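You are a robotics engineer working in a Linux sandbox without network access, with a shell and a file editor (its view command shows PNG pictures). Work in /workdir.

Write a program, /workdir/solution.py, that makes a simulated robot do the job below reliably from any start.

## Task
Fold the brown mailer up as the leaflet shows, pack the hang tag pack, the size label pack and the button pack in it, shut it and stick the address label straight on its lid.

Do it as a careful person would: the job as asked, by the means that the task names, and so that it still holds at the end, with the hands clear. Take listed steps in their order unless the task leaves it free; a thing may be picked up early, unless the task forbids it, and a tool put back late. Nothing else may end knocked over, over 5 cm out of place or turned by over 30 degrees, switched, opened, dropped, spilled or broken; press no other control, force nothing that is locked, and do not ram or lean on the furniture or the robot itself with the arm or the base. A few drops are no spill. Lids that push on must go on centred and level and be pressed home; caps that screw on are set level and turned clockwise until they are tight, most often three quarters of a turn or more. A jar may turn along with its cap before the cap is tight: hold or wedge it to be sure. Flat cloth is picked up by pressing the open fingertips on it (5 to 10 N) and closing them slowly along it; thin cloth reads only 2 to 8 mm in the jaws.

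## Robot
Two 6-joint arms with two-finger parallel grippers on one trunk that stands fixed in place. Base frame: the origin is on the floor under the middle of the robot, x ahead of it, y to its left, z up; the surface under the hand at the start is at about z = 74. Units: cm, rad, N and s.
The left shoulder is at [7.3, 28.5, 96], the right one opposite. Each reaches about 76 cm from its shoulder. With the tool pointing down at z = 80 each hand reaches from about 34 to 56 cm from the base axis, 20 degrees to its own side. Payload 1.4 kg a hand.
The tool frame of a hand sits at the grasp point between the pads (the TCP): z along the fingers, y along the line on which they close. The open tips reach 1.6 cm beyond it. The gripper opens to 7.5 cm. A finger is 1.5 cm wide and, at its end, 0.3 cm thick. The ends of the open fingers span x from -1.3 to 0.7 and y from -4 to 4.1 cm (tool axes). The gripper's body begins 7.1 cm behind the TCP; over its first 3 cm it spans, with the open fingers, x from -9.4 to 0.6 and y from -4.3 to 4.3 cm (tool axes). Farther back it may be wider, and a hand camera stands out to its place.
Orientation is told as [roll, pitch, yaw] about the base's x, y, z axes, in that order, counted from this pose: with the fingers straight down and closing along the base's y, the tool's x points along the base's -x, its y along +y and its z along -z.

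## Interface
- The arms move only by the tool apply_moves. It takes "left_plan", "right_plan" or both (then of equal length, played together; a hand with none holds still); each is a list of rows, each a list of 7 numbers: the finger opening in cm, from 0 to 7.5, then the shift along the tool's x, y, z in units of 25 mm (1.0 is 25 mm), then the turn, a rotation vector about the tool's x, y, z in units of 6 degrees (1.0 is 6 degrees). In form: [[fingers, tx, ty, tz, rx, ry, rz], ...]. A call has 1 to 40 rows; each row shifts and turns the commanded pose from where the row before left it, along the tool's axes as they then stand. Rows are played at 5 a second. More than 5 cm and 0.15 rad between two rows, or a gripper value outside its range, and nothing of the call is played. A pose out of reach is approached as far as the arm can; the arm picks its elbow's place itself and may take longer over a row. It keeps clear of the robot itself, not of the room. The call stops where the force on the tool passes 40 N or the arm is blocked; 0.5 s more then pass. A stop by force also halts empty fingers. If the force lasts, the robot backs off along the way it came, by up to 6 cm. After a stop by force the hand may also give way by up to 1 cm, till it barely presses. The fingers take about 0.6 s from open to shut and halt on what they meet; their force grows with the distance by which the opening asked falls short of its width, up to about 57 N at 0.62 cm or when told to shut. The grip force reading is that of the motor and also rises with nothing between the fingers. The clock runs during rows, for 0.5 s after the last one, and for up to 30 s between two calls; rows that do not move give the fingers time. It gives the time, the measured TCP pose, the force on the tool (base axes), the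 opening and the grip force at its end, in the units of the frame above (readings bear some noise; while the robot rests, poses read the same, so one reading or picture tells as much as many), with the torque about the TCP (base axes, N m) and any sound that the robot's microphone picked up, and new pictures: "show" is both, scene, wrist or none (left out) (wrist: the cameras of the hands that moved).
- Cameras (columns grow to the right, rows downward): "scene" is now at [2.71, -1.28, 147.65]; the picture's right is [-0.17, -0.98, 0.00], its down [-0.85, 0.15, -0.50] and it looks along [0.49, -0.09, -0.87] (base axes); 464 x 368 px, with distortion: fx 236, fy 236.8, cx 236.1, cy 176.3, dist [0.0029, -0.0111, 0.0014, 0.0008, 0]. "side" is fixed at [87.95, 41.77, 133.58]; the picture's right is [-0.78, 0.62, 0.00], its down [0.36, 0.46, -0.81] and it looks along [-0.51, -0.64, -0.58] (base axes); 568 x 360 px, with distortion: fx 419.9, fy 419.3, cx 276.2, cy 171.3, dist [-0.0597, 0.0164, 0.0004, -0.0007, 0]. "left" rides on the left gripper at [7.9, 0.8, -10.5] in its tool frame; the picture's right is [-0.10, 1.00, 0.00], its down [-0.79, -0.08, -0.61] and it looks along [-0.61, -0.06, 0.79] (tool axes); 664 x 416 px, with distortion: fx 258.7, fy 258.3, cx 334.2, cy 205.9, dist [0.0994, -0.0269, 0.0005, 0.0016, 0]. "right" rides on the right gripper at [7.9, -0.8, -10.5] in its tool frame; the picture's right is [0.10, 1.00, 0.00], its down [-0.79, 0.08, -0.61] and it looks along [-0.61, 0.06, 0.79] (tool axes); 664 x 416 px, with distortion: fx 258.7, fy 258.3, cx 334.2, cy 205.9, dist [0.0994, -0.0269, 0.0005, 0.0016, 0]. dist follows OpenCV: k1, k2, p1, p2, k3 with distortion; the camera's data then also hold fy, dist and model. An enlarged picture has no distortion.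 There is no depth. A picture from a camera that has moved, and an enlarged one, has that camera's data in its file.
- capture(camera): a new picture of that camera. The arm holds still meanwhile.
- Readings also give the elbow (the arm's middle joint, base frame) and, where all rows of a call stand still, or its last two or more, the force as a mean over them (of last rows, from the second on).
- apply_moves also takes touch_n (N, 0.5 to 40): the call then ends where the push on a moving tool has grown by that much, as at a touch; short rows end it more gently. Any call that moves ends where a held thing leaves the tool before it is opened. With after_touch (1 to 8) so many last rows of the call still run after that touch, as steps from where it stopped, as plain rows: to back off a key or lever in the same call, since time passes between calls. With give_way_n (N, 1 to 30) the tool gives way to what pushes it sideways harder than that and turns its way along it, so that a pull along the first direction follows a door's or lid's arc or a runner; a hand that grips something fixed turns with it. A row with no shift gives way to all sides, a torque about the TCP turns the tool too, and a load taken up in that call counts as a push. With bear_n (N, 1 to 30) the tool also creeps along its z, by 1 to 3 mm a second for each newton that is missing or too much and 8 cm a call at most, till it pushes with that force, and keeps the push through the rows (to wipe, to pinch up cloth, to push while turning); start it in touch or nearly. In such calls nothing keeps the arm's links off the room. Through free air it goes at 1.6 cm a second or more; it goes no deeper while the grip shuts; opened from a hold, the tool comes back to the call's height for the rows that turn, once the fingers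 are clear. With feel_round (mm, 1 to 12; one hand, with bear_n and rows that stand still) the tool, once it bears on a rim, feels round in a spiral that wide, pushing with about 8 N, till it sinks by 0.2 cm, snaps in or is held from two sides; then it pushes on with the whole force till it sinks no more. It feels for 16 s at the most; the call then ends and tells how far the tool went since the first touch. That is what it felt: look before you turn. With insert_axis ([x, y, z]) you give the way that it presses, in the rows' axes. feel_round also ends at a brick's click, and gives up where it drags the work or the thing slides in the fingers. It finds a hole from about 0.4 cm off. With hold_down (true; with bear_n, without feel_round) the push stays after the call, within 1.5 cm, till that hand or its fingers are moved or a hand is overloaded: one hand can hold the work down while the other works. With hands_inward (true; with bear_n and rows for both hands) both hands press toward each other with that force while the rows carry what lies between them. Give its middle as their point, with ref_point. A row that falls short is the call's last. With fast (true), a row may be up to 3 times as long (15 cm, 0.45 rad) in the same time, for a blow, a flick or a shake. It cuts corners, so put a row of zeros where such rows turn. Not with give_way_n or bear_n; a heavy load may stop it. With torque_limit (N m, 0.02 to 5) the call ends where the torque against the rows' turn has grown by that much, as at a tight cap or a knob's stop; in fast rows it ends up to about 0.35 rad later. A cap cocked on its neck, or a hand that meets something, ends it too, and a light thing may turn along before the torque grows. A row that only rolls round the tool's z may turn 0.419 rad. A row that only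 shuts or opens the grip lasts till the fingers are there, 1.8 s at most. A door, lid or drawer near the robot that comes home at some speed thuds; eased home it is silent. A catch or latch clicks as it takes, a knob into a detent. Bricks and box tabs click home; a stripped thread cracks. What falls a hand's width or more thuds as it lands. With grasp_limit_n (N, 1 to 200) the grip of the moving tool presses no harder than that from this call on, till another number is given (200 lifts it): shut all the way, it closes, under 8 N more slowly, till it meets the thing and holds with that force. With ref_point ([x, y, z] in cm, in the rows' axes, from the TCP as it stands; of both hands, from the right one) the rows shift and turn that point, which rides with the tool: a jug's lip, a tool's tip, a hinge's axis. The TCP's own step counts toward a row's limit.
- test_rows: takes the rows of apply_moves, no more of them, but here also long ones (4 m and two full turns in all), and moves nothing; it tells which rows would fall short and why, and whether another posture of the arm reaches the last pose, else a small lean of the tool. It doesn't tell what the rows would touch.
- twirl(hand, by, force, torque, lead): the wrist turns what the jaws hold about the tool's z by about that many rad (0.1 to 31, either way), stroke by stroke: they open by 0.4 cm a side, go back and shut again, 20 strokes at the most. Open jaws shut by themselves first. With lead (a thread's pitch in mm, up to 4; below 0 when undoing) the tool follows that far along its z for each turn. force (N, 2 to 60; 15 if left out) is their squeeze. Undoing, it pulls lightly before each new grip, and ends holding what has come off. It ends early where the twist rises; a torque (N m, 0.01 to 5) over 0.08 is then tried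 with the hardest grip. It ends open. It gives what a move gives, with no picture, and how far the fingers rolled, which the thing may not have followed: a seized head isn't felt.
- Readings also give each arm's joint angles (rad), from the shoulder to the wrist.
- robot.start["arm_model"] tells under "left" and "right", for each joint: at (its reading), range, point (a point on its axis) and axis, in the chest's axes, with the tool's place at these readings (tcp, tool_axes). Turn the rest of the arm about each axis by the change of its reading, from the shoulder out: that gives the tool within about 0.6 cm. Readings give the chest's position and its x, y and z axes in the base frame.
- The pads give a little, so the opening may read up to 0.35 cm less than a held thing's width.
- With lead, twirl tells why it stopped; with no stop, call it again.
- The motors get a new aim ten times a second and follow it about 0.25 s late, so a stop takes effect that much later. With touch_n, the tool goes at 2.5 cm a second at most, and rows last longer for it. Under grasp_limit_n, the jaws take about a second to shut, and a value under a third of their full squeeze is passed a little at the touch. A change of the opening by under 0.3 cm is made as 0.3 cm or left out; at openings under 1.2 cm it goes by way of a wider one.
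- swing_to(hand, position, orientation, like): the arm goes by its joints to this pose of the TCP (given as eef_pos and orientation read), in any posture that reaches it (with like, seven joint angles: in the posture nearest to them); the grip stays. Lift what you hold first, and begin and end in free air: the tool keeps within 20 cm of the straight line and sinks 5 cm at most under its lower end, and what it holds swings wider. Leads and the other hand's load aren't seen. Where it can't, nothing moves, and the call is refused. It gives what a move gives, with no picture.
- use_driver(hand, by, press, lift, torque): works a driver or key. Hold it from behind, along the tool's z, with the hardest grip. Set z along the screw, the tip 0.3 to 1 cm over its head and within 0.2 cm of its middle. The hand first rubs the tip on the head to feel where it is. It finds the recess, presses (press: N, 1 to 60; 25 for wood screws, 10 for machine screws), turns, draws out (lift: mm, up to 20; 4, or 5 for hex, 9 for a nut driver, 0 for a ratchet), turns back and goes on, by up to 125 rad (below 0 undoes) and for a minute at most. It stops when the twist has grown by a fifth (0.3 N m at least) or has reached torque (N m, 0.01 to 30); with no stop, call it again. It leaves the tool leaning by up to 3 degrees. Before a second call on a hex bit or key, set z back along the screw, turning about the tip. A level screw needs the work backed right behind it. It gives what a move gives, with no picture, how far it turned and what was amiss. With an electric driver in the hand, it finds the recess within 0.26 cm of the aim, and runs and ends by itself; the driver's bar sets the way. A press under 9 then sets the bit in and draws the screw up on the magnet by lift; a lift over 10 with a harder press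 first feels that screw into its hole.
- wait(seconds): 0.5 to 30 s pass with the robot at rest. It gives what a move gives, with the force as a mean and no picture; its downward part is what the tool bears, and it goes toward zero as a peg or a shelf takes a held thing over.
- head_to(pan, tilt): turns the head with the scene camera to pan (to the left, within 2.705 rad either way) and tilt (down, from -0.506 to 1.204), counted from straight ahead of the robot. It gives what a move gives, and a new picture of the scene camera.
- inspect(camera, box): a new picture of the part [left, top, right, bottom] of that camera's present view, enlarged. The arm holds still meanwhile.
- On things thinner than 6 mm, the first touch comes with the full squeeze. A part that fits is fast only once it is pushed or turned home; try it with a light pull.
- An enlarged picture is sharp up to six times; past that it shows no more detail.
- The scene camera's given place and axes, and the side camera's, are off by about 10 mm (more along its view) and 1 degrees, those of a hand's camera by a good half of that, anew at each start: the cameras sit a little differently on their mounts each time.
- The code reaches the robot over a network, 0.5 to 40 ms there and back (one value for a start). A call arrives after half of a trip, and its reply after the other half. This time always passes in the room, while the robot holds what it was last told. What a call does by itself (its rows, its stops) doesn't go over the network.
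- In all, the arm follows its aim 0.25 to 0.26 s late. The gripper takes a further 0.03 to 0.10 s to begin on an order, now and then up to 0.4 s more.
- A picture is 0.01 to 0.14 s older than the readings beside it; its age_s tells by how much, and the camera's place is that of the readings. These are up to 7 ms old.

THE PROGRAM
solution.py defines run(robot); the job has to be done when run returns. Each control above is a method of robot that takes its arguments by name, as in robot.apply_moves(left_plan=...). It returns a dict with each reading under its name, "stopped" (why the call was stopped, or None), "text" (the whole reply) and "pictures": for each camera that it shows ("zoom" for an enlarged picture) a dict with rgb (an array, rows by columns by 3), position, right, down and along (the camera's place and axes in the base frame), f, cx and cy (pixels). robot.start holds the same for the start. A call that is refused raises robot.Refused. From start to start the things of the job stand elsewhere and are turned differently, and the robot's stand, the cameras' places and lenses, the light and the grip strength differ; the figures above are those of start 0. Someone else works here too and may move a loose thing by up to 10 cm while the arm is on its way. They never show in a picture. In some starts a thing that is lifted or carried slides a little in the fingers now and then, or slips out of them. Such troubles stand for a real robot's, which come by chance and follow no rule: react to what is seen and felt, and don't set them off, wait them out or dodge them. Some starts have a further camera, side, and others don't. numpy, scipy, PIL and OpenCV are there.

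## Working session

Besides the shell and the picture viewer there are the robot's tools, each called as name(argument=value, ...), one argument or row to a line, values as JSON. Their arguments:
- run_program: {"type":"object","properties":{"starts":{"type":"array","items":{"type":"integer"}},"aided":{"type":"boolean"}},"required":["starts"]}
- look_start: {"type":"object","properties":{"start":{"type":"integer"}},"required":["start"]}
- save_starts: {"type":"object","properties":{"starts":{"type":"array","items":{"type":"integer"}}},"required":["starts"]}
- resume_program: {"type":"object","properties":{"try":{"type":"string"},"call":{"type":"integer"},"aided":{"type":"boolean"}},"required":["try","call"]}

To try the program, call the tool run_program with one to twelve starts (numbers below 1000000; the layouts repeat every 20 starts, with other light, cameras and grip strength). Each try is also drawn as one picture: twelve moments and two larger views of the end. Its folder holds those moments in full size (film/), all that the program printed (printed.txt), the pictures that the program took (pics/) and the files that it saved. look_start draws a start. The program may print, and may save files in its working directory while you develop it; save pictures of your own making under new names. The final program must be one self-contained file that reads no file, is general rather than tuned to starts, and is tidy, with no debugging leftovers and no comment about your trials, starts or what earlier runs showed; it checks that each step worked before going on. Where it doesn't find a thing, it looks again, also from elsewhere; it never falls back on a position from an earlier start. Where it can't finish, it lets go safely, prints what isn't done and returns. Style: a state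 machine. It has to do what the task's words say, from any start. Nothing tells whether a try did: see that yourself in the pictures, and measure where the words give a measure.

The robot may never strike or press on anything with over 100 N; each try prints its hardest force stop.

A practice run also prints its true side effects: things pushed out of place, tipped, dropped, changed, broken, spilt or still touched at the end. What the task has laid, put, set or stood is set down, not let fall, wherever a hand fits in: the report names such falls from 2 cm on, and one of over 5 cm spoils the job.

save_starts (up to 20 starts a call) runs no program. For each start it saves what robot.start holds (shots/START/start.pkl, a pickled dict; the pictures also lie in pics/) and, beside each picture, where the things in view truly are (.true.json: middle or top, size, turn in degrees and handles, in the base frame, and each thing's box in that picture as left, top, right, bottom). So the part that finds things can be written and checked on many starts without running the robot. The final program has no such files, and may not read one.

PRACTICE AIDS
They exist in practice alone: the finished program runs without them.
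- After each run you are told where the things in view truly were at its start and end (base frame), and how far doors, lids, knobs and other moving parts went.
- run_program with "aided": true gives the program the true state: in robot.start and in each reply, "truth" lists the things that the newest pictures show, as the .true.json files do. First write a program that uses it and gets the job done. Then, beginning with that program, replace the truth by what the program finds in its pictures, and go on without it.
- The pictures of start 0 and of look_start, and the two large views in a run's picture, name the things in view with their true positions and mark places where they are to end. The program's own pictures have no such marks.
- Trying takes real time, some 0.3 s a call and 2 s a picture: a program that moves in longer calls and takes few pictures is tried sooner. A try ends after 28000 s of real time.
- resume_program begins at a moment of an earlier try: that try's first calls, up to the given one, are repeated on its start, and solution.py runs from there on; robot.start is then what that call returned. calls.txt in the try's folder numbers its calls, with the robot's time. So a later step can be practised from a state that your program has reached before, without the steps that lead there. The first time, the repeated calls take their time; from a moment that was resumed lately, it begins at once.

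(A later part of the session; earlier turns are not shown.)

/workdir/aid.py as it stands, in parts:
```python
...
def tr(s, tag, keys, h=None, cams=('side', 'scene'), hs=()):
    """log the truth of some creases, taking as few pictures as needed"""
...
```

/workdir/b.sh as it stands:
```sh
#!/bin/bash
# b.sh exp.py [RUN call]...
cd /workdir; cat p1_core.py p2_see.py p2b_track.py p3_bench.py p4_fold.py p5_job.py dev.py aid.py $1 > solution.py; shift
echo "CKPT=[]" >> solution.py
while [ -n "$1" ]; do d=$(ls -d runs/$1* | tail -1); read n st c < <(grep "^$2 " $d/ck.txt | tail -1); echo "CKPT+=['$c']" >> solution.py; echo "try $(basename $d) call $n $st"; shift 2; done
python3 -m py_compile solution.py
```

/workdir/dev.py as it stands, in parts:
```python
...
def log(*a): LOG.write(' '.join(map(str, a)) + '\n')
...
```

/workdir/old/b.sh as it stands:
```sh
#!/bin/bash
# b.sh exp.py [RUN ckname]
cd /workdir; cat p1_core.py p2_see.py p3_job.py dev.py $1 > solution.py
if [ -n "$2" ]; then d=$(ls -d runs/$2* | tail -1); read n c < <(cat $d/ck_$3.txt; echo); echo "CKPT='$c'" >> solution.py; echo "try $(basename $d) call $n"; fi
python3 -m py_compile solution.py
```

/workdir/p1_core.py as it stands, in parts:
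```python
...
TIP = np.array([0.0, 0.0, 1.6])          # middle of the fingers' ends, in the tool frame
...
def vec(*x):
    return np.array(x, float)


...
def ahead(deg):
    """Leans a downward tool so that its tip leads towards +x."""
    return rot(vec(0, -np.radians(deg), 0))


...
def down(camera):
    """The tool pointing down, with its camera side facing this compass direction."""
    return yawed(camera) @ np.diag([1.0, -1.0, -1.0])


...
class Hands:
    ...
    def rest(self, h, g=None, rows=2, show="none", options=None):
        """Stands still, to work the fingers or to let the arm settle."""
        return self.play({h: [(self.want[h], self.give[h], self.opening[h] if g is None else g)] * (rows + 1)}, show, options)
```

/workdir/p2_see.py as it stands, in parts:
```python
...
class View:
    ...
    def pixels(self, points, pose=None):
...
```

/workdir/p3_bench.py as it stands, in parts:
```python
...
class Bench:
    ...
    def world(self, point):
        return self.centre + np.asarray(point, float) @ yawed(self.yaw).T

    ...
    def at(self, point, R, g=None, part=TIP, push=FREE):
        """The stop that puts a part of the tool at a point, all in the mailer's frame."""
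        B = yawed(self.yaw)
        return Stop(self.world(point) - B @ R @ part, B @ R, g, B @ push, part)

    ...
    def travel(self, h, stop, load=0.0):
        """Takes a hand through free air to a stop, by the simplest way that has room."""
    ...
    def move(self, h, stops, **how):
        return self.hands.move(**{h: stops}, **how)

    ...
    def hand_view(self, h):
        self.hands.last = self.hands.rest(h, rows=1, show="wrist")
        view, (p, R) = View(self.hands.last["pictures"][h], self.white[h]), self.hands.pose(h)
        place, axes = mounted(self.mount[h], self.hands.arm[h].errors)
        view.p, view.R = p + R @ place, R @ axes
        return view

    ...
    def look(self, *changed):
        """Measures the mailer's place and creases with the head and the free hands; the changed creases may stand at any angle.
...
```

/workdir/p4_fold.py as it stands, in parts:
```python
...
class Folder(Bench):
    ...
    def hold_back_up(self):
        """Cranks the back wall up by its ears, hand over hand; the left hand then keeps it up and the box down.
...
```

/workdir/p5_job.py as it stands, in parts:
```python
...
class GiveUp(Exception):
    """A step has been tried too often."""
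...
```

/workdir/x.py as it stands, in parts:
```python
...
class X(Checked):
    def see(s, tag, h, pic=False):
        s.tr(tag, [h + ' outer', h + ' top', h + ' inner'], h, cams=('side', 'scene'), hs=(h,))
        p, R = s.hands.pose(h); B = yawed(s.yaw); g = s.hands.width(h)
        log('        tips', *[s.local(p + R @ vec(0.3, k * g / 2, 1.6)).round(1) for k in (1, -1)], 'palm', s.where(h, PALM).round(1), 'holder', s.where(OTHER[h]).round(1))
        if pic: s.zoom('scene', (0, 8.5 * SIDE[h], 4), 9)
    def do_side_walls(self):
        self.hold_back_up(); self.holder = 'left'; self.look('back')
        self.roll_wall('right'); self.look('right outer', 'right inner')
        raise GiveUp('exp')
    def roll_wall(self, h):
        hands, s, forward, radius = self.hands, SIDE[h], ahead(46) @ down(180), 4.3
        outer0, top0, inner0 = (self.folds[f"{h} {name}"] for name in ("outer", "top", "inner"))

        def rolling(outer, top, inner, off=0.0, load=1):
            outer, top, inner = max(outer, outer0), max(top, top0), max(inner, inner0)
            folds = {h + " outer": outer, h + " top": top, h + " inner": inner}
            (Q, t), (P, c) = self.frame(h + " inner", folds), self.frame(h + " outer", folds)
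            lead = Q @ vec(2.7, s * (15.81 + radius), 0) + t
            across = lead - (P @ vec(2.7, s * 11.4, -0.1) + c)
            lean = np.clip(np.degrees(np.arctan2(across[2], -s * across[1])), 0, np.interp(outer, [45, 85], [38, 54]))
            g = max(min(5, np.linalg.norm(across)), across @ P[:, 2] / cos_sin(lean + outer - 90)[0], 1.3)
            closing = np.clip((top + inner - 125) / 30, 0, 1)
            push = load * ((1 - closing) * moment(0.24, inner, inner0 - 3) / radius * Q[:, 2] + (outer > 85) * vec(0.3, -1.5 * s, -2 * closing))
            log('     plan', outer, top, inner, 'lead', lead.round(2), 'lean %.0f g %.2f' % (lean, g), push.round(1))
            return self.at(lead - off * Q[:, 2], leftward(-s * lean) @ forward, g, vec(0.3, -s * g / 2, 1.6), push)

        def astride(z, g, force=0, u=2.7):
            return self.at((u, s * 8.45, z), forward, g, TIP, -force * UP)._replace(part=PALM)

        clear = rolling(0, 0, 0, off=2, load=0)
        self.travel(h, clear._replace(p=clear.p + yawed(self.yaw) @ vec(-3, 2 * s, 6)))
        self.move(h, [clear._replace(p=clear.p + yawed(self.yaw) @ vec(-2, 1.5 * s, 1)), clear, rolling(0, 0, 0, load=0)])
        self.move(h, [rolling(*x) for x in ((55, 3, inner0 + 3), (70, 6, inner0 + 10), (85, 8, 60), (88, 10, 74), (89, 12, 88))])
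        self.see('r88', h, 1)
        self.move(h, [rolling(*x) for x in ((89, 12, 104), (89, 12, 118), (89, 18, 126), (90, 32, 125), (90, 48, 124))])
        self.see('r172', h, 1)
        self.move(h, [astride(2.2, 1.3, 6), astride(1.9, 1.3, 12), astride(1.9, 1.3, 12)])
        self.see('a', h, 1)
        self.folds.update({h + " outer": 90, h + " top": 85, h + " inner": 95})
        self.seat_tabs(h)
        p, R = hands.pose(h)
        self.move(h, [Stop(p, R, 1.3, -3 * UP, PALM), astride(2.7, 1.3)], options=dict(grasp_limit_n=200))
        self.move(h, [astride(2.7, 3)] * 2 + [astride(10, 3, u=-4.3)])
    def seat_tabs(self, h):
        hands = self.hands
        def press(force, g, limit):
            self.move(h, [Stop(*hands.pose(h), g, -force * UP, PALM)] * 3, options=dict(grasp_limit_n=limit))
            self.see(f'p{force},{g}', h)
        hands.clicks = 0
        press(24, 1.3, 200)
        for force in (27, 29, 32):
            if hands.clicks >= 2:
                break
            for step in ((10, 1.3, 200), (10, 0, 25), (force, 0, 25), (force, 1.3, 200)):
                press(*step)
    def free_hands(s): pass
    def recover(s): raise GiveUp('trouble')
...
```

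```bash
cd /workdir; for d in $(ls -dt runs/* | head -1); do echo == $d; cut -c1-200 $d/log.txt; done
```

```text
== runs/107_start102
RESUME 506 763.9 763.9
- 506 hold_back_up
  LOOK 527 t=793 [39.7 -4.1] -3  | pred back=86 | front=79 back=88 lfe=84 lbe=94 lo=42 li=32 rfe=85 rbe=85 ro=41 ri=34 | share 0.77 WRONG lbe=87/94
     plan 40.685712109091845 0 33.947173969619804 lead [  2.7  -15.41   8.81] lean 38 g 5.00 [0. 0. 0.]
     plan 40.685712109091845 0 33.947173969619804 lead [  2.7  -15.41   8.81] lean 38 g 5.00 [0. 0. 0.]
     plan 55 3 36.947173969619804 lead [  2.7  -12.58  10.18] lean 42 g 5.00 [ 0.   0.3 -0. ]
     plan 70 6 43.947173969619804 lead [ 2.7  -9.13 10.53] lean 48 g 5.00 [ 0.   0.6 -0.4]
     plan 85 8 60 lead [ 2.7  -5.58  9.19] lean 54 g 6.51 [ 0.   0.7 -1.4]
     plan 88 10 74 lead [ 2.7  -4.72  7.87] lean 49 g 6.81 [ 0.3  1.8 -2.2]
     plan 89 12 88 lead [ 2.7  -4.54  6.59] lean 40 g 6.00 [ 0.3  1.1 -2.5]
  TR 532 r88 ro=90.3 rt=12.6 ri=96.5 box [39.7 -4.1] -3 0 | r g=6.01 gf=1 tip=[ 2.74 -6.83  4.75] f=[ 1.  0. -3.] read=[-0. -1. -1.]
        tips [ 2.5 -4.4  6.5] [ 2.6 -9.   2.6] palm [ -3.3 -10.1   8.5] holder [2.6 8.1 2.9]
     plan 89 12 104 lead [ 2.7  -4.85  5.44] lean 32 g 5.07 [ 0.3  0.3 -2.6]
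     plan 89 12 118 lead [ 2.7  -5.38  4.53] lean 26 g 4.16 [ 0.3 -0.2 -2.4]
     plan 89 18 126 lead [ 2.7  -6.04  3.76] lean 19 g 3.26 [ 0.3  0.5 -2. ]
     plan 90 32 125 lead [ 2.7  -6.66  3.13] lean 10 g 2.46 [ 0.3  1.5 -2. ]
     plan 90 48 124 lead [ 2.7  -7.59  2.67] lean 0 g 1.50 [ 0.3  1.5 -2. ]
  TR 536 r172 ro=90.4 rt=45.8 ri=123.6 box [39.6 -4. ] -3 0 | r g=1.58 gf=12 tip=[ 2.55 -7.99  2.88] f=[ 2.  1. -3.] read=[-2. -2.  3.]
        tips [ 2.3 -7.2  2.7] [ 2.3 -8.8  2.7] palm [-3.5 -8.1  7.9] holder [2.6 8.1 2.9]
   STOP 539 stopped in row 5 (right hand): the held thing left the tool; the commanded pose is now the measured one
   STOP 540 stopped in row 1 (right hand): the held thing left the tool; the commanded pose is now the measured one
  TR 542 a ro=90.3 rt=51.9 ri=121.9 box [39.8 -4. ] -3 0 | r g=1.35 gf=3 tip=[ 2.73 -8.27  2.1 ] f=[  3.  -1. -11.] read=[-3.  2. 15.]
        tips [ 2.5 -7.6  1.9] [ 2.5 -8.9  1.9] palm [-3.4 -8.3  7. ] holder [2.7 8.  2.8]
  TR 546 p24,1.3 ro=90.2 rt=54.6 ri=119.9 box [39.8 -4. ] -3 0 | r g=1.32 gf=2 tip=[ 2.32 -8.47  1.73] f=[  4.  -1. -20.] read=[-2.  1. 24.]
        tips [ 2.1 -7.8  1.5] [ 2.1 -9.1  1.5] palm [-3.7 -8.5  6.7] holder [2.7 8.  2.8]
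   STOP 547 stopped in row 1 (right hand): the held thing left the tool; the commanded pose is now the measured one
  TR 549 p10,1.3 ro=90.1 rt=57.5 ri=117.5 box [39.9 -4.1] -3 0 | r g=1.29 gf=2 tip=[ 2.84 -8.08  2.15] f=[ 0. -1. -8.] read=[ 1. -0. 14.]
        tips [ 2.6 -7.4  1.9] [ 2.6 -8.7  1.9] palm [-3.3 -8.2  7. ] holder [2.7 7.9 2.8]
  TR 551 p10,0 ro=90.4 rt=60.0 ri=119.6 box [39.9 -4.1] -3 0 | r g=0.86 gf=30 tip=[ 2.85 -8.21  2.12] f=[ 2. -0. -8.] read=[ 0. -2. 14.]
        tips [ 2.6 -7.8  1.9] [ 2.7 -8.6  1.9] palm [-3.3 -8.3  6.9] holder [2.7 7.9 2.8]
  TR 553 p27,0 ro=90.4 rt=60.3 ri=119.3 box [39.9 -4.1] -3 0 | r g=0.86 gf=30 tip=[ 2.24 -8.62  1.36] f=[  3.  -2. -20.] read=[ 2.  2. 27.]
        tips [ 2.  -8.2  1.1] [ 2.  -9.1  1.1] palm [-3.8 -8.7  6.3] holder [2.7 7.9 2.8]
  TR 555 p27,1.3 ro=89.7 rt=66.7 ri=108.8 box [39.9 -4.1] -3 0 | r g=1.29 gf=0 tip=[ 2.34 -8.53  1.38] f=[  3.  -2. -22.] read=[-0.  1. 28.]
        tips [ 2.1 -7.9  1.2] [ 2.1 -9.2  1.2] palm [-3.8 -8.6  6.2] holder [2.7 8.  2.8]
  TR 557 p10,1.3 ro=89.6 rt=70.0 ri=105.7 box [39.9 -4.1] -3 0 | r g=1.29 gf=0 tip=[ 3.   -8.16  2.21] f=[  2.  -0. -11.] read=[-2.  1. 16.]
        tips [ 2.8 -7.5  2. ] [ 2.8 -8.8  2. ] palm [-3.3 -8.3  6.8] holder [2.7 8.  2.8]
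  TR 559 p10,0 ro=90.0 rt=69.8 ri=110.2 box [39.9 -4.1] -3 0 | r g=0.89 gf=21 tip=[ 3.01 -8.27  2.25] f=[ 2. -0. -9.] read=[-1. -1. 14.]
        tips [ 2.8 -7.8  2. ] [ 2.8 -8.7  2. ] palm [-3.3 -8.4  6.9] holder [2.7 8.  2.8]
  TR 561 p29,0 ro=89.9 rt=70.2 ri=109.9 box [39.9 -4.1] -3 0 | r g=0.86 gf=35 tip=[ 2.32 -8.62  1.46] f=[  3.  -2. -22.] read=[ 2.  2. 30.]
        tips [ 2.1 -8.2  1.2] [ 2.1 -9.   1.2] palm [-3.9 -8.7  6.2] holder [2.7 8.  2.8]
  TR 563 p29,1.3 ro=89.7 rt=70.1 ri=108.5 box [39.9 -4.1] -3 0 | r g=1.25 gf=0 tip=[ 2.37 -8.47  1.49] f=[  4.  -2. -23.] read=[ 0.  2. 29.]
        tips [ 2.2 -7.8  1.3] [ 2.2 -9.1  1.3] palm [-3.9 -8.6  6.2] holder [2.7 8.  2.8]
  TR 565 p10,1.3 ro=89.8 rt=69.7 ri=108.8 box [39.9 -4.1] -3 0 | r g=1.25 gf=0 tip=[ 3.09 -8.12  2.39] f=[  2.  -0. -11.] read=[ 0.  0. 13.]
        tips [ 2.9 -7.5  2.2] [ 2.9 -8.7  2.1] palm [-3.3 -8.3  6.9] holder [2.7 8.  2.8]
  TR 567 p10,0 ro=90.0 rt=70.1 ri=109.9 box [39.9 -4.1] -3 0 | r g=0.89 gf=23 tip=[ 3.09 -8.23  2.43] f=[ 2. -0. -9.] read=[ 2.  1. 11.]
        tips [ 2.9 -7.8  2.2] [ 2.9 -8.7  2.2] palm [-3.3 -8.4  6.9] holder [2.7 8.  2.8]
  TR 569 p32,0 ro=89.9 rt=70.9 ri=109.2 box [39.9 -4.1] -3 0 | r g=0.89 gf=22 tip=[ 2.42 -8.59  1.56] f=[  2.  -2. -23.] read=[ 2.  2. 31.]
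        tips [ 2.2 -8.1  1.3] [ 2.2 -9.   1.3] palm [-3.9 -8.8  6.2] holder [2.7 8.  2.8]
  TR 571 p32,1.3 ro=89.7 rt=70.3 ri=108.2 box [39.9 -4.1] -2 0 | r g=1.25 gf=0 tip=[ 2.45 -8.43  1.62] f=[  4.  -2. -26.] read=[-0.  0. 34.]
        tips [ 2.2 -7.8  1.4] [ 2.3 -9.1  1.4] palm [-3.9 -8.7  6.2] holder [2.7 8.  2.8]
  LOOK 578 t=840 [39.8 -4.1] -4  | pred ro=90 ri=95 | front=82 back=88 lfe=84 lbe=95 lo=42 li=32 rfe=84 rbe=86 ro=51 rt=39 ri=73 | share 0.72 WRONG lbe=88/95
PRINT Gave up exp. Not done: locking the side walls; packing the packs; folding the lid's wings; shutting the lid; sticking the label on; pressing the label down
label in box frame [ 4.69 32.43  7.5 ] -14.0 0
END SIDE_WALLS 578 839.9
```

```bash
cd /workdir
python3 - <<'E'
s=open('x.py').read()
a=s.index("    def do_side_walls(self):"); b=s.index("    def roll_wall(self, h):")
s=s[:a]+'''    def do_side_walls(self):
        self.hold_back_up(); self.holder = 'left'; self.look('back')
        R = ahead(30) @ down(270)
        def P(u, n=0, z=5.0): return self.at((u, -4, z), R, 0, TIP, vec(n, 0, 0))
        def F(tag): self.tr(tag, ['front'], 'right')
        self.travel('right', P(-10, 0, 9)); self.move('right', P(-9)); F('start')
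        for n, wait in ((1, 0), (1, 20), (3, 0), (3, 0), (3, 20)):
            self.move('right', [P(-7.3), P(-6.0, n), P(-6.0, n)], step=0.5); F(f'push {n}')
            if wait: self.robot.wait(seconds=wait)
            self.move('right', [P(-7.3), P(-9)], step=0.5); F(f'rest {wait}')
        self.move('right', P(-10, 0, 9)); self.look('front')
        self.roll_wall('right'); self.look('right outer', 'right inner')
        raise GiveUp('exp')
'''+s[b:]
s=s.replace("s.tr(tag, [h + ' outer', h + ' top', h + ' inner'], h,","s.tr(tag, [h + ' outer', h + ' top', h + ' inner', 'front'], h,")
s=s.replace("""            log('     plan', outer""","""            0 and log('     plan', outer""").replace("        log('        tips'","        0 and log('        tips'").replace("if pic: s.zoom","if 0: s.zoom")
open('x.py','w').write(s)
E
./b.sh x.py 104_start100 475 104_start102 506
```

```text
try 104_start100 call 475 SIDE_WALLS
try 104_start102 call 506 SIDE_WALLS
```

resume_program(
  try="104_start102",
  call=506,
  aided=true,
)

```text
start 102: the program ran to its end; ended at 795 s after 23 calls; force stops 0; side effects: parcel left back ear is still touched; picture: runs/108_start102/film.png
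truly, at the start (base frame, cm): brown mailer middle [25.5, -2.3, 74.1], turned -96.0 degrees; hang tag pack middle [39.0, -32.9, 74.8], turned 47.0 degrees; brown mailer inside top [25.9, -2.3, 74.3], turned -96.0 degrees; size label pack middle [52.4, -30.7, 74.8], turned -74.0 degrees; button pack middle [24.0, -33.9, 74.8], turned -62.0 degrees; address label middle [46.4, 27.2, 81.5], turned -109.0 degrees; brown mailer left outer wall middle [26.8, 9.6, 74.1], turned to -0.0 degrees (shut 90.0, open 0.0); brown mailer back wall middle [34.3, -3.2, 74.1], turned to -0.0 degrees (shut 90.0, open 0.0); brown mailer right inner wall middle [23.6, -21.1, 74.1], turned to 0.0 degrees (shut 90.0, open 0.0); brown mailer right back ear middle [33.0, -14.1, 74.1], turned to 0.0 degrees (shut 90.0, open 0.0); brown mailer left back ear middle [35.3, 7.7, 74.1], turned to 0.0 degrees (shut 90.0, open 0.0); brown mailer right wall top middle [23.9, -17.7, 74.1], turned to 0.0 degrees (shut 90.0, open 0.0); brown mailer left wall top middle [27.2, 13.1, 74.1], turned to 0.0 degrees (shut 90.0, open 0.0); brown mailer front wall middle [16.8, -1.4, 74.1], turned to 0.0 degrees (shut 90.0, open 0.0); brown mailer right outer wall middle [24.3, -14.2, 74.1], turned to -0.0 degrees (shut 90.0, open 0.0); brown mailer left front ear middle [18.1, 9.5, 74.1], turned to -0.0 degrees (shut 90.0, open 0.0)
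truly, at the end (base frame, cm): brown mailer middle [38.9, -4.7, 74.1], turned -94.0 degrees; hang tag pack middle [33.9, -35.0, 74.8], turned -1.0 degrees; brown mailer inside top [39.3, -4.7, 74.3], turned -94.0 degrees; size label pack middle [52.4, -30.7, 74.8], turned -74.0 degrees; button pack middle [24.0, -33.9, 74.8], turned -62.0 degrees; address label middle [46.4, 27.2, 81.5], turned -109.0 degrees; brown mailer left back ear middle [42.7, 3.4, 77.2], turned to 93.6 degrees (shut 90.0, open 0.0); brown mailer left outer wall middle [39.6, 6.5, 76.3], turned to 42.2 degrees (shut 90.0, open 0.0); brown mailer left front ear middle [35.7, 4.3, 77.6], turned to 83.6 degrees (shut 90.0, open 0.0); brown mailer left wall top middle [39.8, 9.0, 78.6], turned to 1.2 degrees (shut 90.0, open 0.0); brown mailer left inner wall middle [39.9, 10.1, 81.8], turned to 31.7 degrees (shut 90.0, open 0.0); brown mailer left lid wing middle [45.5, 4.9, 86.0], turned to 0.2 degrees (shut 90.0, open 0.0); brown mailer back wall middle [44.6, -5.1, 77.3], turned to 88.3 degrees (shut 90.0, open 0.0); brown mailer right front ear middle [34.5, -13.2, 77.6], turned to 83.7 degrees (shut 90.0, open 0.0); brown mailer front wall middle [32.6, -4.3, 77.2], turned to 78.8 degrees (shut 90.0, open 0.0); brown mailer right inner wall middle [37.9, -19.6, 81.7], turned to 32.4 degrees (shut 90.0, open 0.0)
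truly, parts that move: brown mailer left outer wall turns from 90 (shut) to 0 (open) degrees: -0 at the start, -0 to 43.3 on the way, 42.2 at the end; brown mailer back wall turns from 90 (shut) to 0 (open) degrees: -0 at the start, -0 to 88.3 on the way, 88.3 at the end; brown mailer right inner wall turns from 90 (shut) to 0 (open) degrees: 0 at the start, 0 to 32.4 on the way, 32.4 at the end; brown mailer right back ear turns from 90 (shut) to 0 (open) degrees: 0 at the start, 0 to 86 on the way, 84.9 at the end; brown mailer left back ear turns from 90 (shut) to 0 (open) degrees: 0 at the start, 0 to 93.6 on the way, 93.6 at the end; brown mailer right wall top turns from 90 (shut) to 0 (open) degrees: 0 at the start, 0 to 0.3 on the way, 0.3 at the end; brown mailer left wall top turns from 90 (shut) to 0 (open) degrees: 0 at the start, 0 to 1.2 on the way, 1.2 at the end; brown mailer front wall turns from 90 (shut) to 0 (open) degrees: 0 at the start, 0 to 78.9 on the way, 78.8 at the end
```

```bash
cd /workdir; for d in $(ls -dt runs/* | head -1); do echo == $d; cut -c1-170 $d/log.txt; done
```

```text
== runs/108_start102
RESUME 506 763.9 763.9
- 506 hold_back_up
  LOOK 527 t=793 [39.7 -4. ] -3  | pred back=86 | front=79 back=88 lfe=84 lbe=94 lo=42 li=32 rfe=85 rbe=85 ro=41 ri=34 | share 0.77 WRONG lbe=86/94
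PRINT While locking the side walls: the right hand was held back on its way
PRINT Gave up trouble. Not done: locking the side walls; packing the packs; folding the lid's wings; shutting the lid; sticking the label on; pressing the label down
label in box frame [ 5.26 32.35  7.5 ] -15.0 0
END SIDE_WALLS 529 795.0
```

```bash
cd /workdir && sed -i 's/R = ahead(30) @ down(270)/R = tool("right", 8, 25, 180)/; s/self.at((u, -4, z), R, 0, TIP,/self.at((u, -6, z), R, 0, vec(-0.55, 0, 1.6),/; s/z=5.0): return/z=5.7): return/' x.py && ./b.sh x.py 104_start100 475 104_start102 506
```

```text
try 104_start100 call 475 SIDE_WALLS
try 104_start102 call 506 SIDE_WALLS
```

resume_program(
  try="104_start102",
  call=506,
  aided=true,
)

```text
start 102: the program ran to its end; ended at 903 s after 113 calls; force stops 0; side effects: parcel left back ear is still touched; picture: runs/109_start102/film.png
truly, at the start (base frame, cm): brown mailer middle [25.5, -2.3, 74.1], turned -96.0 degrees; hang tag pack middle [39.0, -32.9, 74.8], turned 47.0 degrees; brown mailer inside top [25.9, -2.3, 74.3], turned -96.0 degrees; size label pack middle [52.4, -30.7, 74.8], turned -74.0 degrees; button pack middle [24.0, -33.9, 74.8], turned -62.0 degrees; address label middle [46.4, 27.2, 81.5], turned -109.0 degrees; brown mailer left outer wall middle [26.8, 9.6, 74.1], turned to -0.0 degrees (shut 90.0, open 0.0); brown mailer back wall middle [34.3, -3.2, 74.1], turned to -0.0 degrees (shut 90.0, open 0.0); brown mailer right inner wall middle [23.6, -21.1, 74.1], turned to 0.0 degrees (shut 90.0, open 0.0); brown mailer right back ear middle [33.0, -14.1, 74.1], turned to 0.0 degrees (shut 90.0, open 0.0); brown mailer left back ear middle [35.3, 7.7, 74.1], turned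 to 0.0 degrees (shut 90.0, open 0.0); brown mailer right wall top middle [23.9, -17.7, 74.1], turned to 0.0 degrees (shut 90.0, open 0.0); brown mailer left wall top middle [27.2, 13.1, 74.1], turned to 0.0 degrees (shut 90.0, open 0.0); brown mailer front wall middle [16.8, -1.4, 74.1], turned to 0.0 degrees (shut 90.0, open 0.0); brown mailer right outer wall middle [24.3, -14.2, 74.1], turned to -0.0 degrees (shut 90.0, open 0.0); brown mailer left front ear middle [18.1, 9.5, 74.1], turned to -0.0 degrees (shut 90.0, open 0.0)
truly, at the end (base frame, cm): brown mailer middle [39.4, -5.1, 74.1], turned -92.0 degrees; hang tag pack middle [33.9, -35.0, 74.8], turned -1.0 degrees; brown mailer inside top [39.8, -5.2, 74.3], turned -92.0 degrees; size label pack middle [52.4, -30.7, 74.8], turned -74.0 degrees; button pack middle [24.0, -33.9, 74.8], turned -62.0 degrees; address label middle [46.4, 27.2, 81.5], turned -109.0 degrees; brown mailer left back ear middle [43.0, 3.2, 77.2], turned to 91.5 degrees (shut 90.0, open 0.0); brown mailer left outer wall middle [39.8, 6.1, 76.3], turned to 41.6 degrees (shut 90.0, open 0.0); brown mailer left front ear middle [36.5, 3.7, 77.3], turned to 83.6 degrees (shut 90.0, open 0.0); brown mailer left wall top middle [39.9, 8.7, 78.6], turned to 1.2 degrees (shut 90.0, open 0.0); brown mailer left inner wall middle [39.9, 9.7, 81.8], turned to 31.8 degrees (shut 90.0, open 0.0); brown mailer left lid wing middle [45.8, 4.7, 86.0], turned to 0.2 degrees (shut 90.0, open 0.0); brown mailer back wall middle [45.2, -5.3, 77.3], turned to 88.2 degrees (shut 90.0, open 0.0); brown mailer front wall middle [33.7, -4.9, 77.3], turned to 87.8 degrees (shut 90.0, open 0.0); brown mailer lid middle [45.5, -5.3, 85.9], turned to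 -0.0 degrees (shut 90.0, open 0.0); brown mailer right inner wall middle [39.1, -13.3, 77.5], turned to 98.0 degrees (shut 90.0, open 0.0)
truly, parts that move: brown mailer left outer wall turns from 90 (shut) to 0 (open) degrees: -0 at the start, -0 to 43.3 on the way, 41.6 at the end; brown mailer back wall turns from 90 (shut) to 0 (open) degrees: -0 at the start, -0 to 88.2 on the way, 88.2 at the end; brown mailer right inner wall turns from 90 (shut) to 0 (open) degrees: 0 at the start, 0 to 123.3 on the way, 98 at the end; brown mailer right back ear turns from 90 (shut) to 0 (open) degrees: 0 at the start, 0 to 90.3 on the way, 89.5 at the end; brown mailer left back ear turns from 90 (shut) to 0 (open) degrees: 0 at the start, 0 to 93.9 on the way, 91.5 at the end; brown mailer right wall top turns from 90 (shut) to 0 (open) degrees: 0 at the start, 0 to 81.3 on the way, 81.3 at the end; brown mailer left wall top turns from 90 (shut) to 0 (open) degrees: 0 at the start, 0 to 1.2 on the way, 1.2 at the end; brown mailer front wall turns from 90 (shut) to 0 (open) degrees: 0 at the start, 0 to 92.4 on the way, 87.8 at the end
```

```bash
cd /workdir; for d in $(ls -dt runs/* | head -1); do echo == $d; cut -c1-170 $d/log.txt; done
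```

```text
== runs/109_start102
RESUME 506 763.9 763.9
- 506 hold_back_up
  LOOK 527 t=793 [39.9 -4. ] -3  | pred back=86 | front=79 back=88 lfe=84 lbe=94 lo=42 li=32 rfe=85 rbe=85 ro=41 ri=34 | share 0.75 WRONG lbe=86/94
  TR 531 start front=78.8 box [39.9 -4.1] -3 0 | r g=0.00 gf=38 tip=[-9.38 -5.95  5.8 ] f=[-0.  1. -1.] read=[-1. -0.  1.]
  TR 533 push 1 front=91.0 box [39.9 -4.1] -3 0 | r g=0.00 gf=38 tip=[-6.76 -6.01  5.79] f=[ 1.  1. -1.] read=[-2. -2.  2.]
  TR 535 rest 0 front=82.2 box [39.9 -4.1] -3 0 | r g=0.00 gf=38 tip=[-9.46 -6.05  5.57] f=[ 0. -0.  0.] read=[ 2.  1. -1.]
  TR 537 push 1 front=91.5 box [39.9 -4.1] -3 0 | r g=0.00 gf=38 tip=[-6.82 -6.03  5.7 ] f=[ 1.  1. -1.] read=[-1. -0.  1.]
  TR 540 rest 20 front=82.2 box [39.9 -4.1] -3 0 | r g=0.00 gf=38 tip=[-9.55 -5.96  5.62] f=[ 0.  0. -0.] read=[ 1. -0. -0.]
  TR 542 push 3 front=92.4 box [40.1 -4.2] -2 0 | r g=0.00 gf=38 tip=[-6.24 -6.07  5.88] f=[ 3.  1. -2.] read=[-2.  0.  0.]
  TR 544 rest 0 front=82.2 box [40.1 -4.2] -2 0 | r g=0.00 gf=38 tip=[-9.58 -6.    5.55] f=[0. 0. 0.] read=[1. 1. 0.]
  TR 546 push 3 front=92.4 box [40.2 -4.3] -1 0 | r g=0.00 gf=38 tip=[-6.01 -6.09  5.94] f=[ 3.  1. -2.] read=[-3. -0. -1.]
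  TR 548 rest 0 front=82.2 box [40.2 -4.3] -1 0 | r g=0.00 gf=38 tip=[-9.59 -5.97  5.62] f=[ 0.  0. -0.] read=[ 1.  0. -0.]
  TR 550 push 3 front=92.4 box [40.2 -4.3] -1 0 | r g=0.00 gf=37 tip=[-5.95 -5.91  5.97] f=[ 2.  1. -2.] read=[-1. -1.  0.]
  TR 553 rest 20 front=82.2 box [40.2 -4.3] -1 0 | r g=0.00 gf=38 tip=[-9.61 -5.97  5.64] f=[ 0.  1. -1.] read=[ 1. -1.  0.]
  LOOK 559 t=865 [40.3 -4.3] -1  | pred front=79 | front=82 back=88 lfe=84 lbe=92 lo=42 li=32 rfe=85 rbe=85 ro=40 ri=34 | share 0.73
  TR 566 r88 ro=90.4 rt=12.3 ri=95.3 front=? box [40.2 -4.3] -1 0 | r g=6.01 gf=0 tip=[ 2.85 -6.75  4.79] f=[-0. -0. -2.] read=[ 0. -1.  1.]
   STOP 567 stopped in row 8 (right hand): the held thing left the tool; the commanded pose is now the measured one
  TR 571 r172 ro=90.4 rt=49.2 ri=122.7 front=? box [40.2 -4.4] -2 0 | r g=1.45 gf=3 tip=[ 2.58 -8.08  2.76] f=[ 1.  1. -2.] read=[ 1. -1.  1.]
   STOP 572 stopped in row 2 (right hand): the held thing left the tool; the commanded pose is now the measured one
  TR 576 a ro=90.1 rt=60.0 ri=116.5 front=? box [40.2 -4.5] -1 0 | r g=1.22 gf=1 tip=[ 2.48 -8.44  1.91] f=[  4.  -0. -12.] read=[-3. -0. 16.]
  TR 580 p24,1.3 ro=89.8 rt=67.4 ri=109.6 front=? box [40.2 -4.5] -1 0 | r g=1.22 gf=1 tip=[ 2.06 -8.64  1.52] f=[  3.  -1. -20.] read=[-1. -0. 25.]
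  TR 584 p10,1.3 ro=89.8 rt=68.5 ri=108.4 front=? box [40.2 -4.5] -1 0 | r g=1.22 gf=1 tip=[ 2.55 -8.45  1.94] f=[ 1. -0. -9.] read=[-1.  0. 14.]
  TR 588 p10,0 ro=90.1 rt=69.3 ri=110.8 front=? box [40.2 -4.5] -1 0 | r g=0.89 gf=23 tip=[ 2.54 -8.53  1.95] f=[ 2. -0. -9.] read=[-2. -1. 12.]
  TR 592 p27,0 ro=90.0 rt=69.6 ri=110.5 front=? box [40.2 -4.5] -1 0 | r g=0.89 gf=23 tip=[ 1.96 -8.87  1.31] f=[  3.  -2. -21.] read=[-0.  0. 24.]
  TR 596 p27,1.3 ro=89.8 rt=70.0 ri=108.8 front=? box [40.2 -4.5] -1 0 | r g=1.25 gf=0 tip=[ 1.93 -8.75  1.17] f=[  3.  -2. -21.] read=[ 1.  3. 27.]
  TR 600 p10,1.3 ro=89.8 rt=69.7 ri=109.0 front=? box [40.2 -4.5] -1 0 | r g=1.29 gf=0 tip=[ 2.6  -8.35  1.95] f=[  3.  -0. -11.] read=[-2.  0. 16.]
  TR 604 p10,0 ro=90.3 rt=69.9 ri=110.1 front=? box [40.2 -4.5] -1 0 | r g=0.86 gf=32 tip=[ 2.64 -8.52  2.03] f=[ 2. -0. -9.] read=[-2. -1. 12.]
  TR 608 p29,0 ro=90.0 rt=70.4 ri=109.7 front=? box [40.2 -4.5] -1 0 | r g=0.86 gf=31 tip=[ 1.88 -8.78  1.19] f=[  3.  -2. -22.] read=[ 1. -1. 30.]
   SOUND 609 heard: click, click
  TR 612 p29,1.3 ro=89.6 rt=81.1 ri=98.8 front=? box [40.2 -4.5] -1 0 | r g=1.25 gf=0 tip=[ 1.97 -8.63  1.22] f=[  3.  -2. -23.] read=[ 0.  1. 28.]
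  LOOK 619 t=904 [40.4 -4.7] -1  | pred ro=90 ri=95 | front=88 back=88 tuck=-2 lfe=84 lbe=92 lo=42 li=32 rfe=90 rbe=90 ro=90 rt=82 ri=98 | share 0.71
PRINT Gave up exp. Not done: locking the side walls; packing the packs; folding the lid's wings; shutting the lid; sticking the label on; pressing the label down
label in box frame [ 5.87 32.52  7.5 ] -17.0 0
END SIDE_WALLS 619 903.5
```

```bash
cd /workdir && python3 - <<'E'
s=open('x.py').read()
a=s.index("    def do_side_walls(self):"); b=s.index("    def roll_wall(self, h):")
s=s[:a]+'''    def do_side_walls(self):
        self.hold_back_up(); self.holder = 'left'; self.look('back')
        self.travel('right', self.at((2, -8, 11), ahead(10) @ down(180), 7.5)); self.hands.rest('right', rows=2)
        v = self.hand_view('right'); x, y = v.pixels(self.world((3, -8.2, 0.3)))
        self.robot.inspect(camera='right', box=[int(x - 55), int(y - 35), int(x + 55), int(y + 35)])
        self.roll_wall('right'); self.look('right outer', 'right inner')
        raise GiveUp('exp')
'''+s[b:]
a=s.index("        hands.clicks = 0\n"); b=s.index("    def free_hands(s)")
s=s[:a]+'''        hands.clicks = 0
        for step in ((20, 1.3, 200), (24, 1.3, 200), (10, 0, 25), (10, 0, 5), (24, 0, 5), (29, 0, 5), (33, 0, 5), (33, 0, 3), (33, 0, 1), (33, 1.3, 1), (33, 1.3, 200)):
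            if hands.clicks < 2: press(*step)
'''+s[b:]
s=s.replace("self.see(f'p{force},{g}', h)","self.see(f'p{force},{g},{limit}', h)").replace(", h + ' inner', 'front'], h,",", h + ' inner'], h,")
open('x.py','w').write(s)
E
./b.sh x.py 104_start100 475 104_start102 506
```

```text
try 104_start100 call 475 SIDE_WALLS
try 104_start102 call 506 SIDE_WALLS
```

resume_program(
  try="104_start102",
  call=506,
  aided=true,
)

```text
start 102: the program ran to its end; ended at 839 s after 66 calls; force stops 0; side effects: parcel left back ear is still touched; picture: runs/110_start102/film.png
truly, at the start (base frame, cm): brown mailer middle [25.5, -2.3, 74.1], turned -96.0 degrees; hang tag pack middle [39.0, -32.9, 74.8], turned 47.0 degrees; brown mailer inside top [25.9, -2.3, 74.3], turned -96.0 degrees; size label pack middle [52.4, -30.7, 74.8], turned -74.0 degrees; button pack middle [24.0, -33.9, 74.8], turned -62.0 degrees; address label middle [46.4, 27.2, 81.5], turned -109.0 degrees; brown mailer left outer wall middle [26.8, 9.6, 74.1], turned to -0.0 degrees (shut 90.0, open 0.0); brown mailer back wall middle [34.3, -3.2, 74.1], turned to -0.0 degrees (shut 90.0, open 0.0); brown mailer right inner wall middle [23.6, -21.1, 74.1], turned to 0.0 degrees (shut 90.0, open 0.0); brown mailer right back ear middle [33.0, -14.1, 74.1], turned to 0.0 degrees (shut 90.0, open 0.0); brown mailer left back ear middle [35.3, 7.7, 74.1], turned to 0.0 degrees (shut 90.0, open 0.0); brown mailer right wall top middle [23.9, -17.7, 74.1], turned to 0.0 degrees (shut 90.0, open 0.0); brown mailer left wall top middle [27.2, 13.1, 74.1], turned to 0.0 degrees (shut 90.0, open 0.0); brown mailer front wall middle [16.8, -1.4, 74.1], turned to 0.0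 degrees (shut 90.0, open 0.0); brown mailer right outer wall middle [24.3, -14.2, 74.1], turned to -0.0 degrees (shut 90.0, open 0.0); brown mailer left front ear middle [18.1, 9.5, 74.1], turned to -0.0 degrees (shut 90.0, open 0.0)
truly, at the end (base frame, cm): brown mailer middle [39.0, -6.3, 74.3], turned -92.0 degrees; hang tag pack middle [33.9, -35.0, 74.8], turned -1.0 degrees; brown mailer inside top [39.4, -6.3, 74.4], turned -92.0 degrees; size label pack middle [52.4, -30.7, 74.8], turned -74.0 degrees; button pack middle [24.0, -33.9, 74.8], turned -62.0 degrees; address label middle [46.4, 27.2, 81.5], turned -109.0 degrees; brown mailer left back ear middle [42.5, 2.1, 77.3], turned to 89.9 degrees (shut 90.0, open 0.0); brown mailer left outer wall middle [39.3, 4.9, 76.2], turned to 42.1 degrees (shut 90.0, open 0.0); brown mailer left front ear middle [35.7, 2.6, 77.5], turned to 83.4 degrees (shut 90.0, open 0.0); brown mailer left wall top middle [39.4, 7.5, 78.6], turned to 1.2 degrees (shut 90.0, open 0.0); brown mailer left inner wall middle [39.4, 8.6, 81.8], turned to 31.7 degrees (shut 90.0, open 0.0); brown mailer left lid wing middle [45.7, 3.7, 85.9], turned to 0.2 degrees (shut 90.0, open 0.0); brown mailer back wall middle [44.8, -6.4, 77.4], turned to 87.7 degrees (shut 90.0, open 0.0); brown mailer front wall middle [33.0, -6.1, 77.3], turned to 82.0 degrees (shut 90.0, open 0.0); brown mailer lid middle [45.4, -6.3, 86.0], turned to -2.4 degrees (shut 90.0, open 0.0); brown mailer right back ear middle [42.1, -15.0, 77.5], turned to 86.4 degrees (shut 90.0, open 0.0)
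truly, parts that move: brown mailer left outer wall turns from 90 (shut) to 0 (open) degrees: -0 at the start, -0 to 43.3 on the way, 42.1 at the end; brown mailer back wall turns from 90 (shut) to 0 (open) degrees: -0 at the start, -0 to 88.1 on the way, 87.7 at the end; brown mailer right inner wall turns from 90 (shut) to 0 (open) degrees: 0 at the start, 0 to 122.6 on the way, 69.8 at the end; brown mailer right back ear turns from 90 (shut) to 0 (open) degrees: 0 at the start, 0 to 90 on the way, 86.4 at the end; brown mailer left back ear turns from 90 (shut) to 0 (open) degrees: 0 at the start, 0 to 95.7 on the way, 89.9 at the end; brown mailer right wall top turns from 90 (shut) to 0 (open) degrees: 0 at the start, 0 to 64.6 on the way, 36.2 at the end; brown mailer left wall top turns from 90 (shut) to 0 (open) degrees: 0 at the start, 0 to 1.2 on the way, 1.2 at the end; brown mailer front wall turns from 90 (shut) to 0 (open) degrees: 0 at the start, 0 to 82 on the way, 82 at the end
```

```bash
cd /workdir; for d in $(ls -dt runs/* | head -1); do echo == $d; cut -c1-170 $d/log.txt; ls $d/pics | grep zoom.png; done
```

```text
== runs/110_start102
RESUME 506 763.9 763.9
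- 506 hold_back_up
  LOOK 527 t=793 [39.8 -4.1] -4  | pred back=86 | front=79 back=88 lfe=84 lbe=95 lo=42 li=32 rfe=85 rbe=85 ro=41 ri=34 | share 0.77 WRONG lbe=86/95
  TR 537 r88 ro=90.4 rt=12.4 ri=95.9 box [39.8 -4.1] -4 0 | r g=6.01 gf=0 tip=[ 2.77 -6.85  4.78] f=[ 1.  1. -3.] read=[-1. -1.  0.]
   STOP 538 stopped in row 8 (right hand): the held thing left the tool; the commanded pose is now the measured one
  TR 540 r172 ro=90.3 rt=46.9 ri=122.6 box [40.  -4.1] -4 1 | r g=1.62 gf=6 tip=[ 2.76 -8.04  2.95] f=[ 1.  1. -3.] read=[-1. -2.  2.]
   STOP 541 stopped in row 3 (right hand): the held thing left the tool; the commanded pose is now the measured one
  TR 543 a ro=90.4 rt=51.8 ri=121.9 box [39.9 -4.2] -4 0 | r g=1.35 gf=4 tip=[ 2.86 -8.3   2.55] f=[  6.  -0. -15.] read=[-2. -2.  5.]
  TR 545 p20,1.3,200 ro=90.4 rt=51.8 ri=122.1 box [39.9 -4.2] -4 0 | r g=1.35 gf=4 tip=[ 2.6  -8.37  2.08] f=[  2.  -2. -14.] read=[1. 1. 7.]
  TR 547 p24,1.3,200 ro=90.3 rt=53.0 ri=121.3 box [39.9 -4.2] -4 0 | r g=1.32 gf=2 tip=[ 2.5  -8.36  1.98] f=[  4.  -1. -20.] read=[ 1.  1. 12.]
  TR 549 p10,0,25 ro=90.4 rt=57.6 ri=121.8 box [39.9 -4.2] -4 0 | r g=0.82 gf=36 tip=[ 2.63 -8.55  2.16] f=[  2.   0. -10.] read=[ 2.  1. -0.]
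  TR 551 p10,0,5 ro=90.4 rt=58.0 ri=121.5 box [39.8 -4.3] -4 0 | r g=0.82 gf=36 tip=[ 2.56 -8.69  2.18] f=[ 2. -0. -9.] read=[ 0.  1. -0.]
  TR 553 p24,0,5 ro=90.4 rt=58.5 ri=121.0 box [39.7 -4.3] -4 0 | r g=0.82 gf=36 tip=[ 2.36 -8.79  1.96] f=[  3.  -2. -19.] read=[ 3.  2. 11.]
  TR 555 p29,0,5 ro=90.4 rt=58.7 ri=120.8 box [39.7 -4.3] -4 0 | r g=0.82 gf=36 tip=[ 2.14 -8.91  1.77] f=[  5.  -1. -24.] read=[ 1.  2. 17.]
  TR 557 p33,0,5 ro=90.4 rt=59.0 ri=120.5 box [39.7 -4.4] -4 0 | r g=0.82 gf=36 tip=[ 1.97 -8.99  1.63] f=[  6.  -2. -28.] read=[ 2.  2. 22.]
  TR 559 p33,0,3 ro=90.4 rt=59.3 ri=120.3 box [39.7 -4.4] -4 0 | r g=0.82 gf=36 tip=[ 1.96 -8.98  1.64] f=[  6.  -2. -28.] read=[ 2.  2. 23.]
  TR 561 p33,0,1 ro=90.4 rt=59.5 ri=120.1 box [39.7 -4.4] -4 0 | r g=0.82 gf=36 tip=[ 1.96 -8.98  1.64] f=[  6.  -1. -28.] read=[ 2.  2. 22.]
  TR 563 p33,1.3,1 ro=89.8 rt=63.1 ri=111.8 box [39.7 -4.4] -4 0 | r g=1.35 gf=0 tip=[ 1.94 -8.79  1.65] f=[  6.  -2. -28.] read=[ 1.  3. 19.]
  TR 565 p33,1.3,200 ro=89.8 rt=64.6 ri=110.3 box [39.7 -4.4] -4 0 | r g=1.35 gf=0 tip=[ 1.95 -8.78  1.65] f=[  5.  -2. -28.] read=[ 2.  2. 20.]
  LOOK 572 t=839 [39.9 -5.6] -0 TILT 1 | pred ro=90 ri=95 | front=82 back=88 lid=-2 tuck=-2 lfe=83 lbe=90 lo=42 li=32 rfe=84 rbe=86 ro=54 rt=4 ri=99 | share 0.72
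PRINT Gave up exp. Not done: locking the side walls; packing the packs; folding the lid's wings; shutting the lid; sticking the label on; pressing the label down
label in box frame [ 6.23 33.74  7.5 ] -17.0 0
END SIDE_WALLS 572 838.8
581_zoom.png
587_zoom.png
627_zoom.png
```

```bash
cd /workdir && python3 -c "
import cv2
i=cv2.imread('runs/110_start102/pics/587_zoom.png'); print(i.shape); cv2.imwrite('v/m.png',i)"; cat runs/110_start102/pics/587_zoom.json | cut -c1-400
```

```text
(415, 664, 3)
{"position": [30.59, -12.08, 95.92], "right": [0.0156, 0.9996, -0.0236], "down": [0.6462, 0.0079, 0.7632], "along": [0.763, -0.0272, -0.6458], "f": 1578.5, "cx": 351.5, "cy": 818.2, "age_s": 0.028}
```

View /workdir/v/m.png

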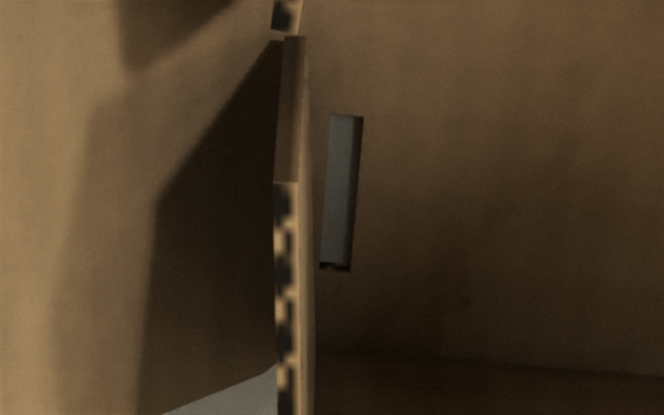

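```bash
cd /workdir && python3 - <<'E'
s=open('x.py').read()
a=s.index("        self.travel('right', self.at((2, -8, 11)"); b=s.index("        self.roll_wall('right'); self.look")
s=s[:a]+s[b:]
a=s.index("        hands.clicks = 0\n"); b=s.index("    def free_hands(s)")
s=s[:a]+'''        hands.clicks = 0
        for step in ((20, 1.3, 200), (26, 1.3, 200), (30, 1.3, 200), (34, 1.3, 200), (15, 1.3, 200), (15, 0, 25), (15, 1.3, 200), (24, 1.3, 200), (30, 1.3, 200), (34, 1.3, 200), (38, 1.3, 200), (42, 1.3, 200), (46, 1.3, 200)):
            if hands.clicks < 2: press(*step)
'''+s[b:]
s=s.replace("""s.tr(tag, [h + ' outer', h + ' top', h + ' inner'], h, cams=('side', 'scene')""","""s.tr(tag, [h + ' outer', h + ' top', h + ' inner', 'front'], h, cams=('left', 'side')""")
s=s.replace("        self.see('r88', h, 1)\n","")
open('x.py','w').write(s)
E
./b.sh x.py 104_start100 475 104_start102 506
```

```text
try 104_start100 call 475 SIDE_WALLS
try 104_start102 call 506 SIDE_WALLS
```

resume_program(
  try="104_start102",
  call=506,
  aided=true,
)

```text
start 102: the program ran to its end; ended at 805 s after 27 calls; force stops 0; side effects: parcel left back ear is still touched; parcel right side is still touched; parcel right inner is still touched; picture: runs/111_start102/film.png
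truly, at the start (base frame, cm): brown mailer middle [25.5, -2.3, 74.1], turned -96.0 degrees; hang tag pack middle [39.0, -32.9, 74.8], turned 47.0 degrees; brown mailer inside top [25.9, -2.3, 74.3], turned -96.0 degrees; size label pack middle [52.4, -30.7, 74.8], turned -74.0 degrees; button pack middle [24.0, -33.9, 74.8], turned -62.0 degrees; address label middle [46.4, 27.2, 81.5], turned -109.0 degrees; brown mailer left outer wall middle [26.8, 9.6, 74.1], turned to -0.0 degrees (shut 90.0, open 0.0); brown mailer back wall middle [34.3, -3.2, 74.1], turned to -0.0 degrees (shut 90.0, open 0.0); brown mailer right inner wall middle [23.6, -21.1, 74.1], turned to 0.0 degrees (shut 90.0, open 0.0); brown mailer right back ear middle [33.0, -14.1, 74.1], turned to 0.0 degrees (shut 90.0, open 0.0); brown mailer left back ear middle [35.3, 7.7, 74.1], turned to 0.0 degrees (shut 90.0, open 0.0); brown mailer right wall top middle [23.9, -17.7, 74.1], turned to 0.0 degrees (shut 90.0, open 0.0); brown mailer left wall top middle [27.2, 13.1, 74.1], turned to 0.0 degrees (shut 90.0, open 0.0); brown mailer front wall middle [16.8, -1.4, 74.1], turned to 0.0 degrees (shut 90.0, open 0.0); brown mailer right outer wall middle [24.3, -14.2, 74.1], turned to -0.0 degrees (shut 90.0, open 0.0); brown mailer left front ear middle [18.1, 9.5, 74.1], turned to -0.0 degrees (shut 90.0, open 0.0)
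truly, at the end (base frame, cm): brown mailer middle [39.3, -4.7, 74.2], turned -95.0 degrees; hang tag pack middle [33.9, -35.0, 74.8], turned -1.0 degrees; brown mailer inside top [39.7, -4.7, 74.4], turned -95.0 degrees; size label pack middle [52.4, -30.7, 74.8], turned -74.0 degrees; button pack middle [24.0, -33.9, 74.8], turned -62.0 degrees; address label middle [46.4, 27.2, 81.5], turned -109.0 degrees; brown mailer right inner wall middle [38.6, -12.4, 77.9], turned to 122.5 degrees (shut 90.0, open 0.0); brown mailer right outer wall middle [38.5, -13.5, 77.4], turned to 90.3 degrees (shut 90.0, open 0.0); brown mailer left back ear middle [43.2, 3.3, 77.4], turned to 95.2 degrees (shut 90.0, open 0.0); brown mailer right back ear middle [41.8, -13.4, 77.4], turned to 89.8 degrees (shut 90.0, open 0.0); brown mailer right wall top middle [38.4, -13.2, 80.8], turned to 47.3 degrees (shut 90.0, open 0.0); brown mailer left outer wall middle [40.2, 6.4, 76.4], turned to 42.4 degrees (shut 90.0, open 0.0); brown mailer right front ear middle [34.8, -12.8, 77.6], turned to 89.9 degrees (shut 90.0, open 0.0); brown mailer left front ear middle [36.2, 4.4, 77.6], turned to 83.6 degrees (shut 90.0, open 0.0); brown mailer left wall top middle [40.3, 9.0, 78.7], turned to 1.2 degrees (shut 90.0, open 0.0); brown mailer left inner wall middle [40.4, 10.0, 82.0], turned to 31.7 degrees (shut 90.0, open 0.0)
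truly, parts that move: brown mailer left outer wall turns from 90 (shut) to 0 (open) degrees: -0 at the start, -0 to 43.3 on the way, 42.4 at the end; brown mailer back wall turns from 90 (shut) to 0 (open) degrees: -0 at the start, -0 to 87.8 on the way, 87.8 at the end; brown mailer right inner wall turns from 90 (shut) to 0 (open) degrees: 0 at the start, 0 to 122.5 on the way, 122.5 at the end; brown mailer right back ear turns from 90 (shut) to 0 (open) degrees: 0 at the start, 0 to 89.9 on the way, 89.8 at the end; brown mailer left back ear turns from 90 (shut) to 0 (open) degrees: 0 at the start, 0 to 95.2 on the way, 95.2 at the end; brown mailer right wall top turns from 90 (shut) to 0 (open) degrees: 0 at the start, 0 to 47.4 on the way, 47.3 at the end; brown mailer left wall top turns from 90 (shut) to 0 (open) degrees: 0 at the start, 0 to 1.2 on the way, 1.2 at the end; brown mailer front wall turns from 90 (shut) to 0 (open) degrees: 0 at the start, 0 to 78.9 on the way, 78.8 at the end
```

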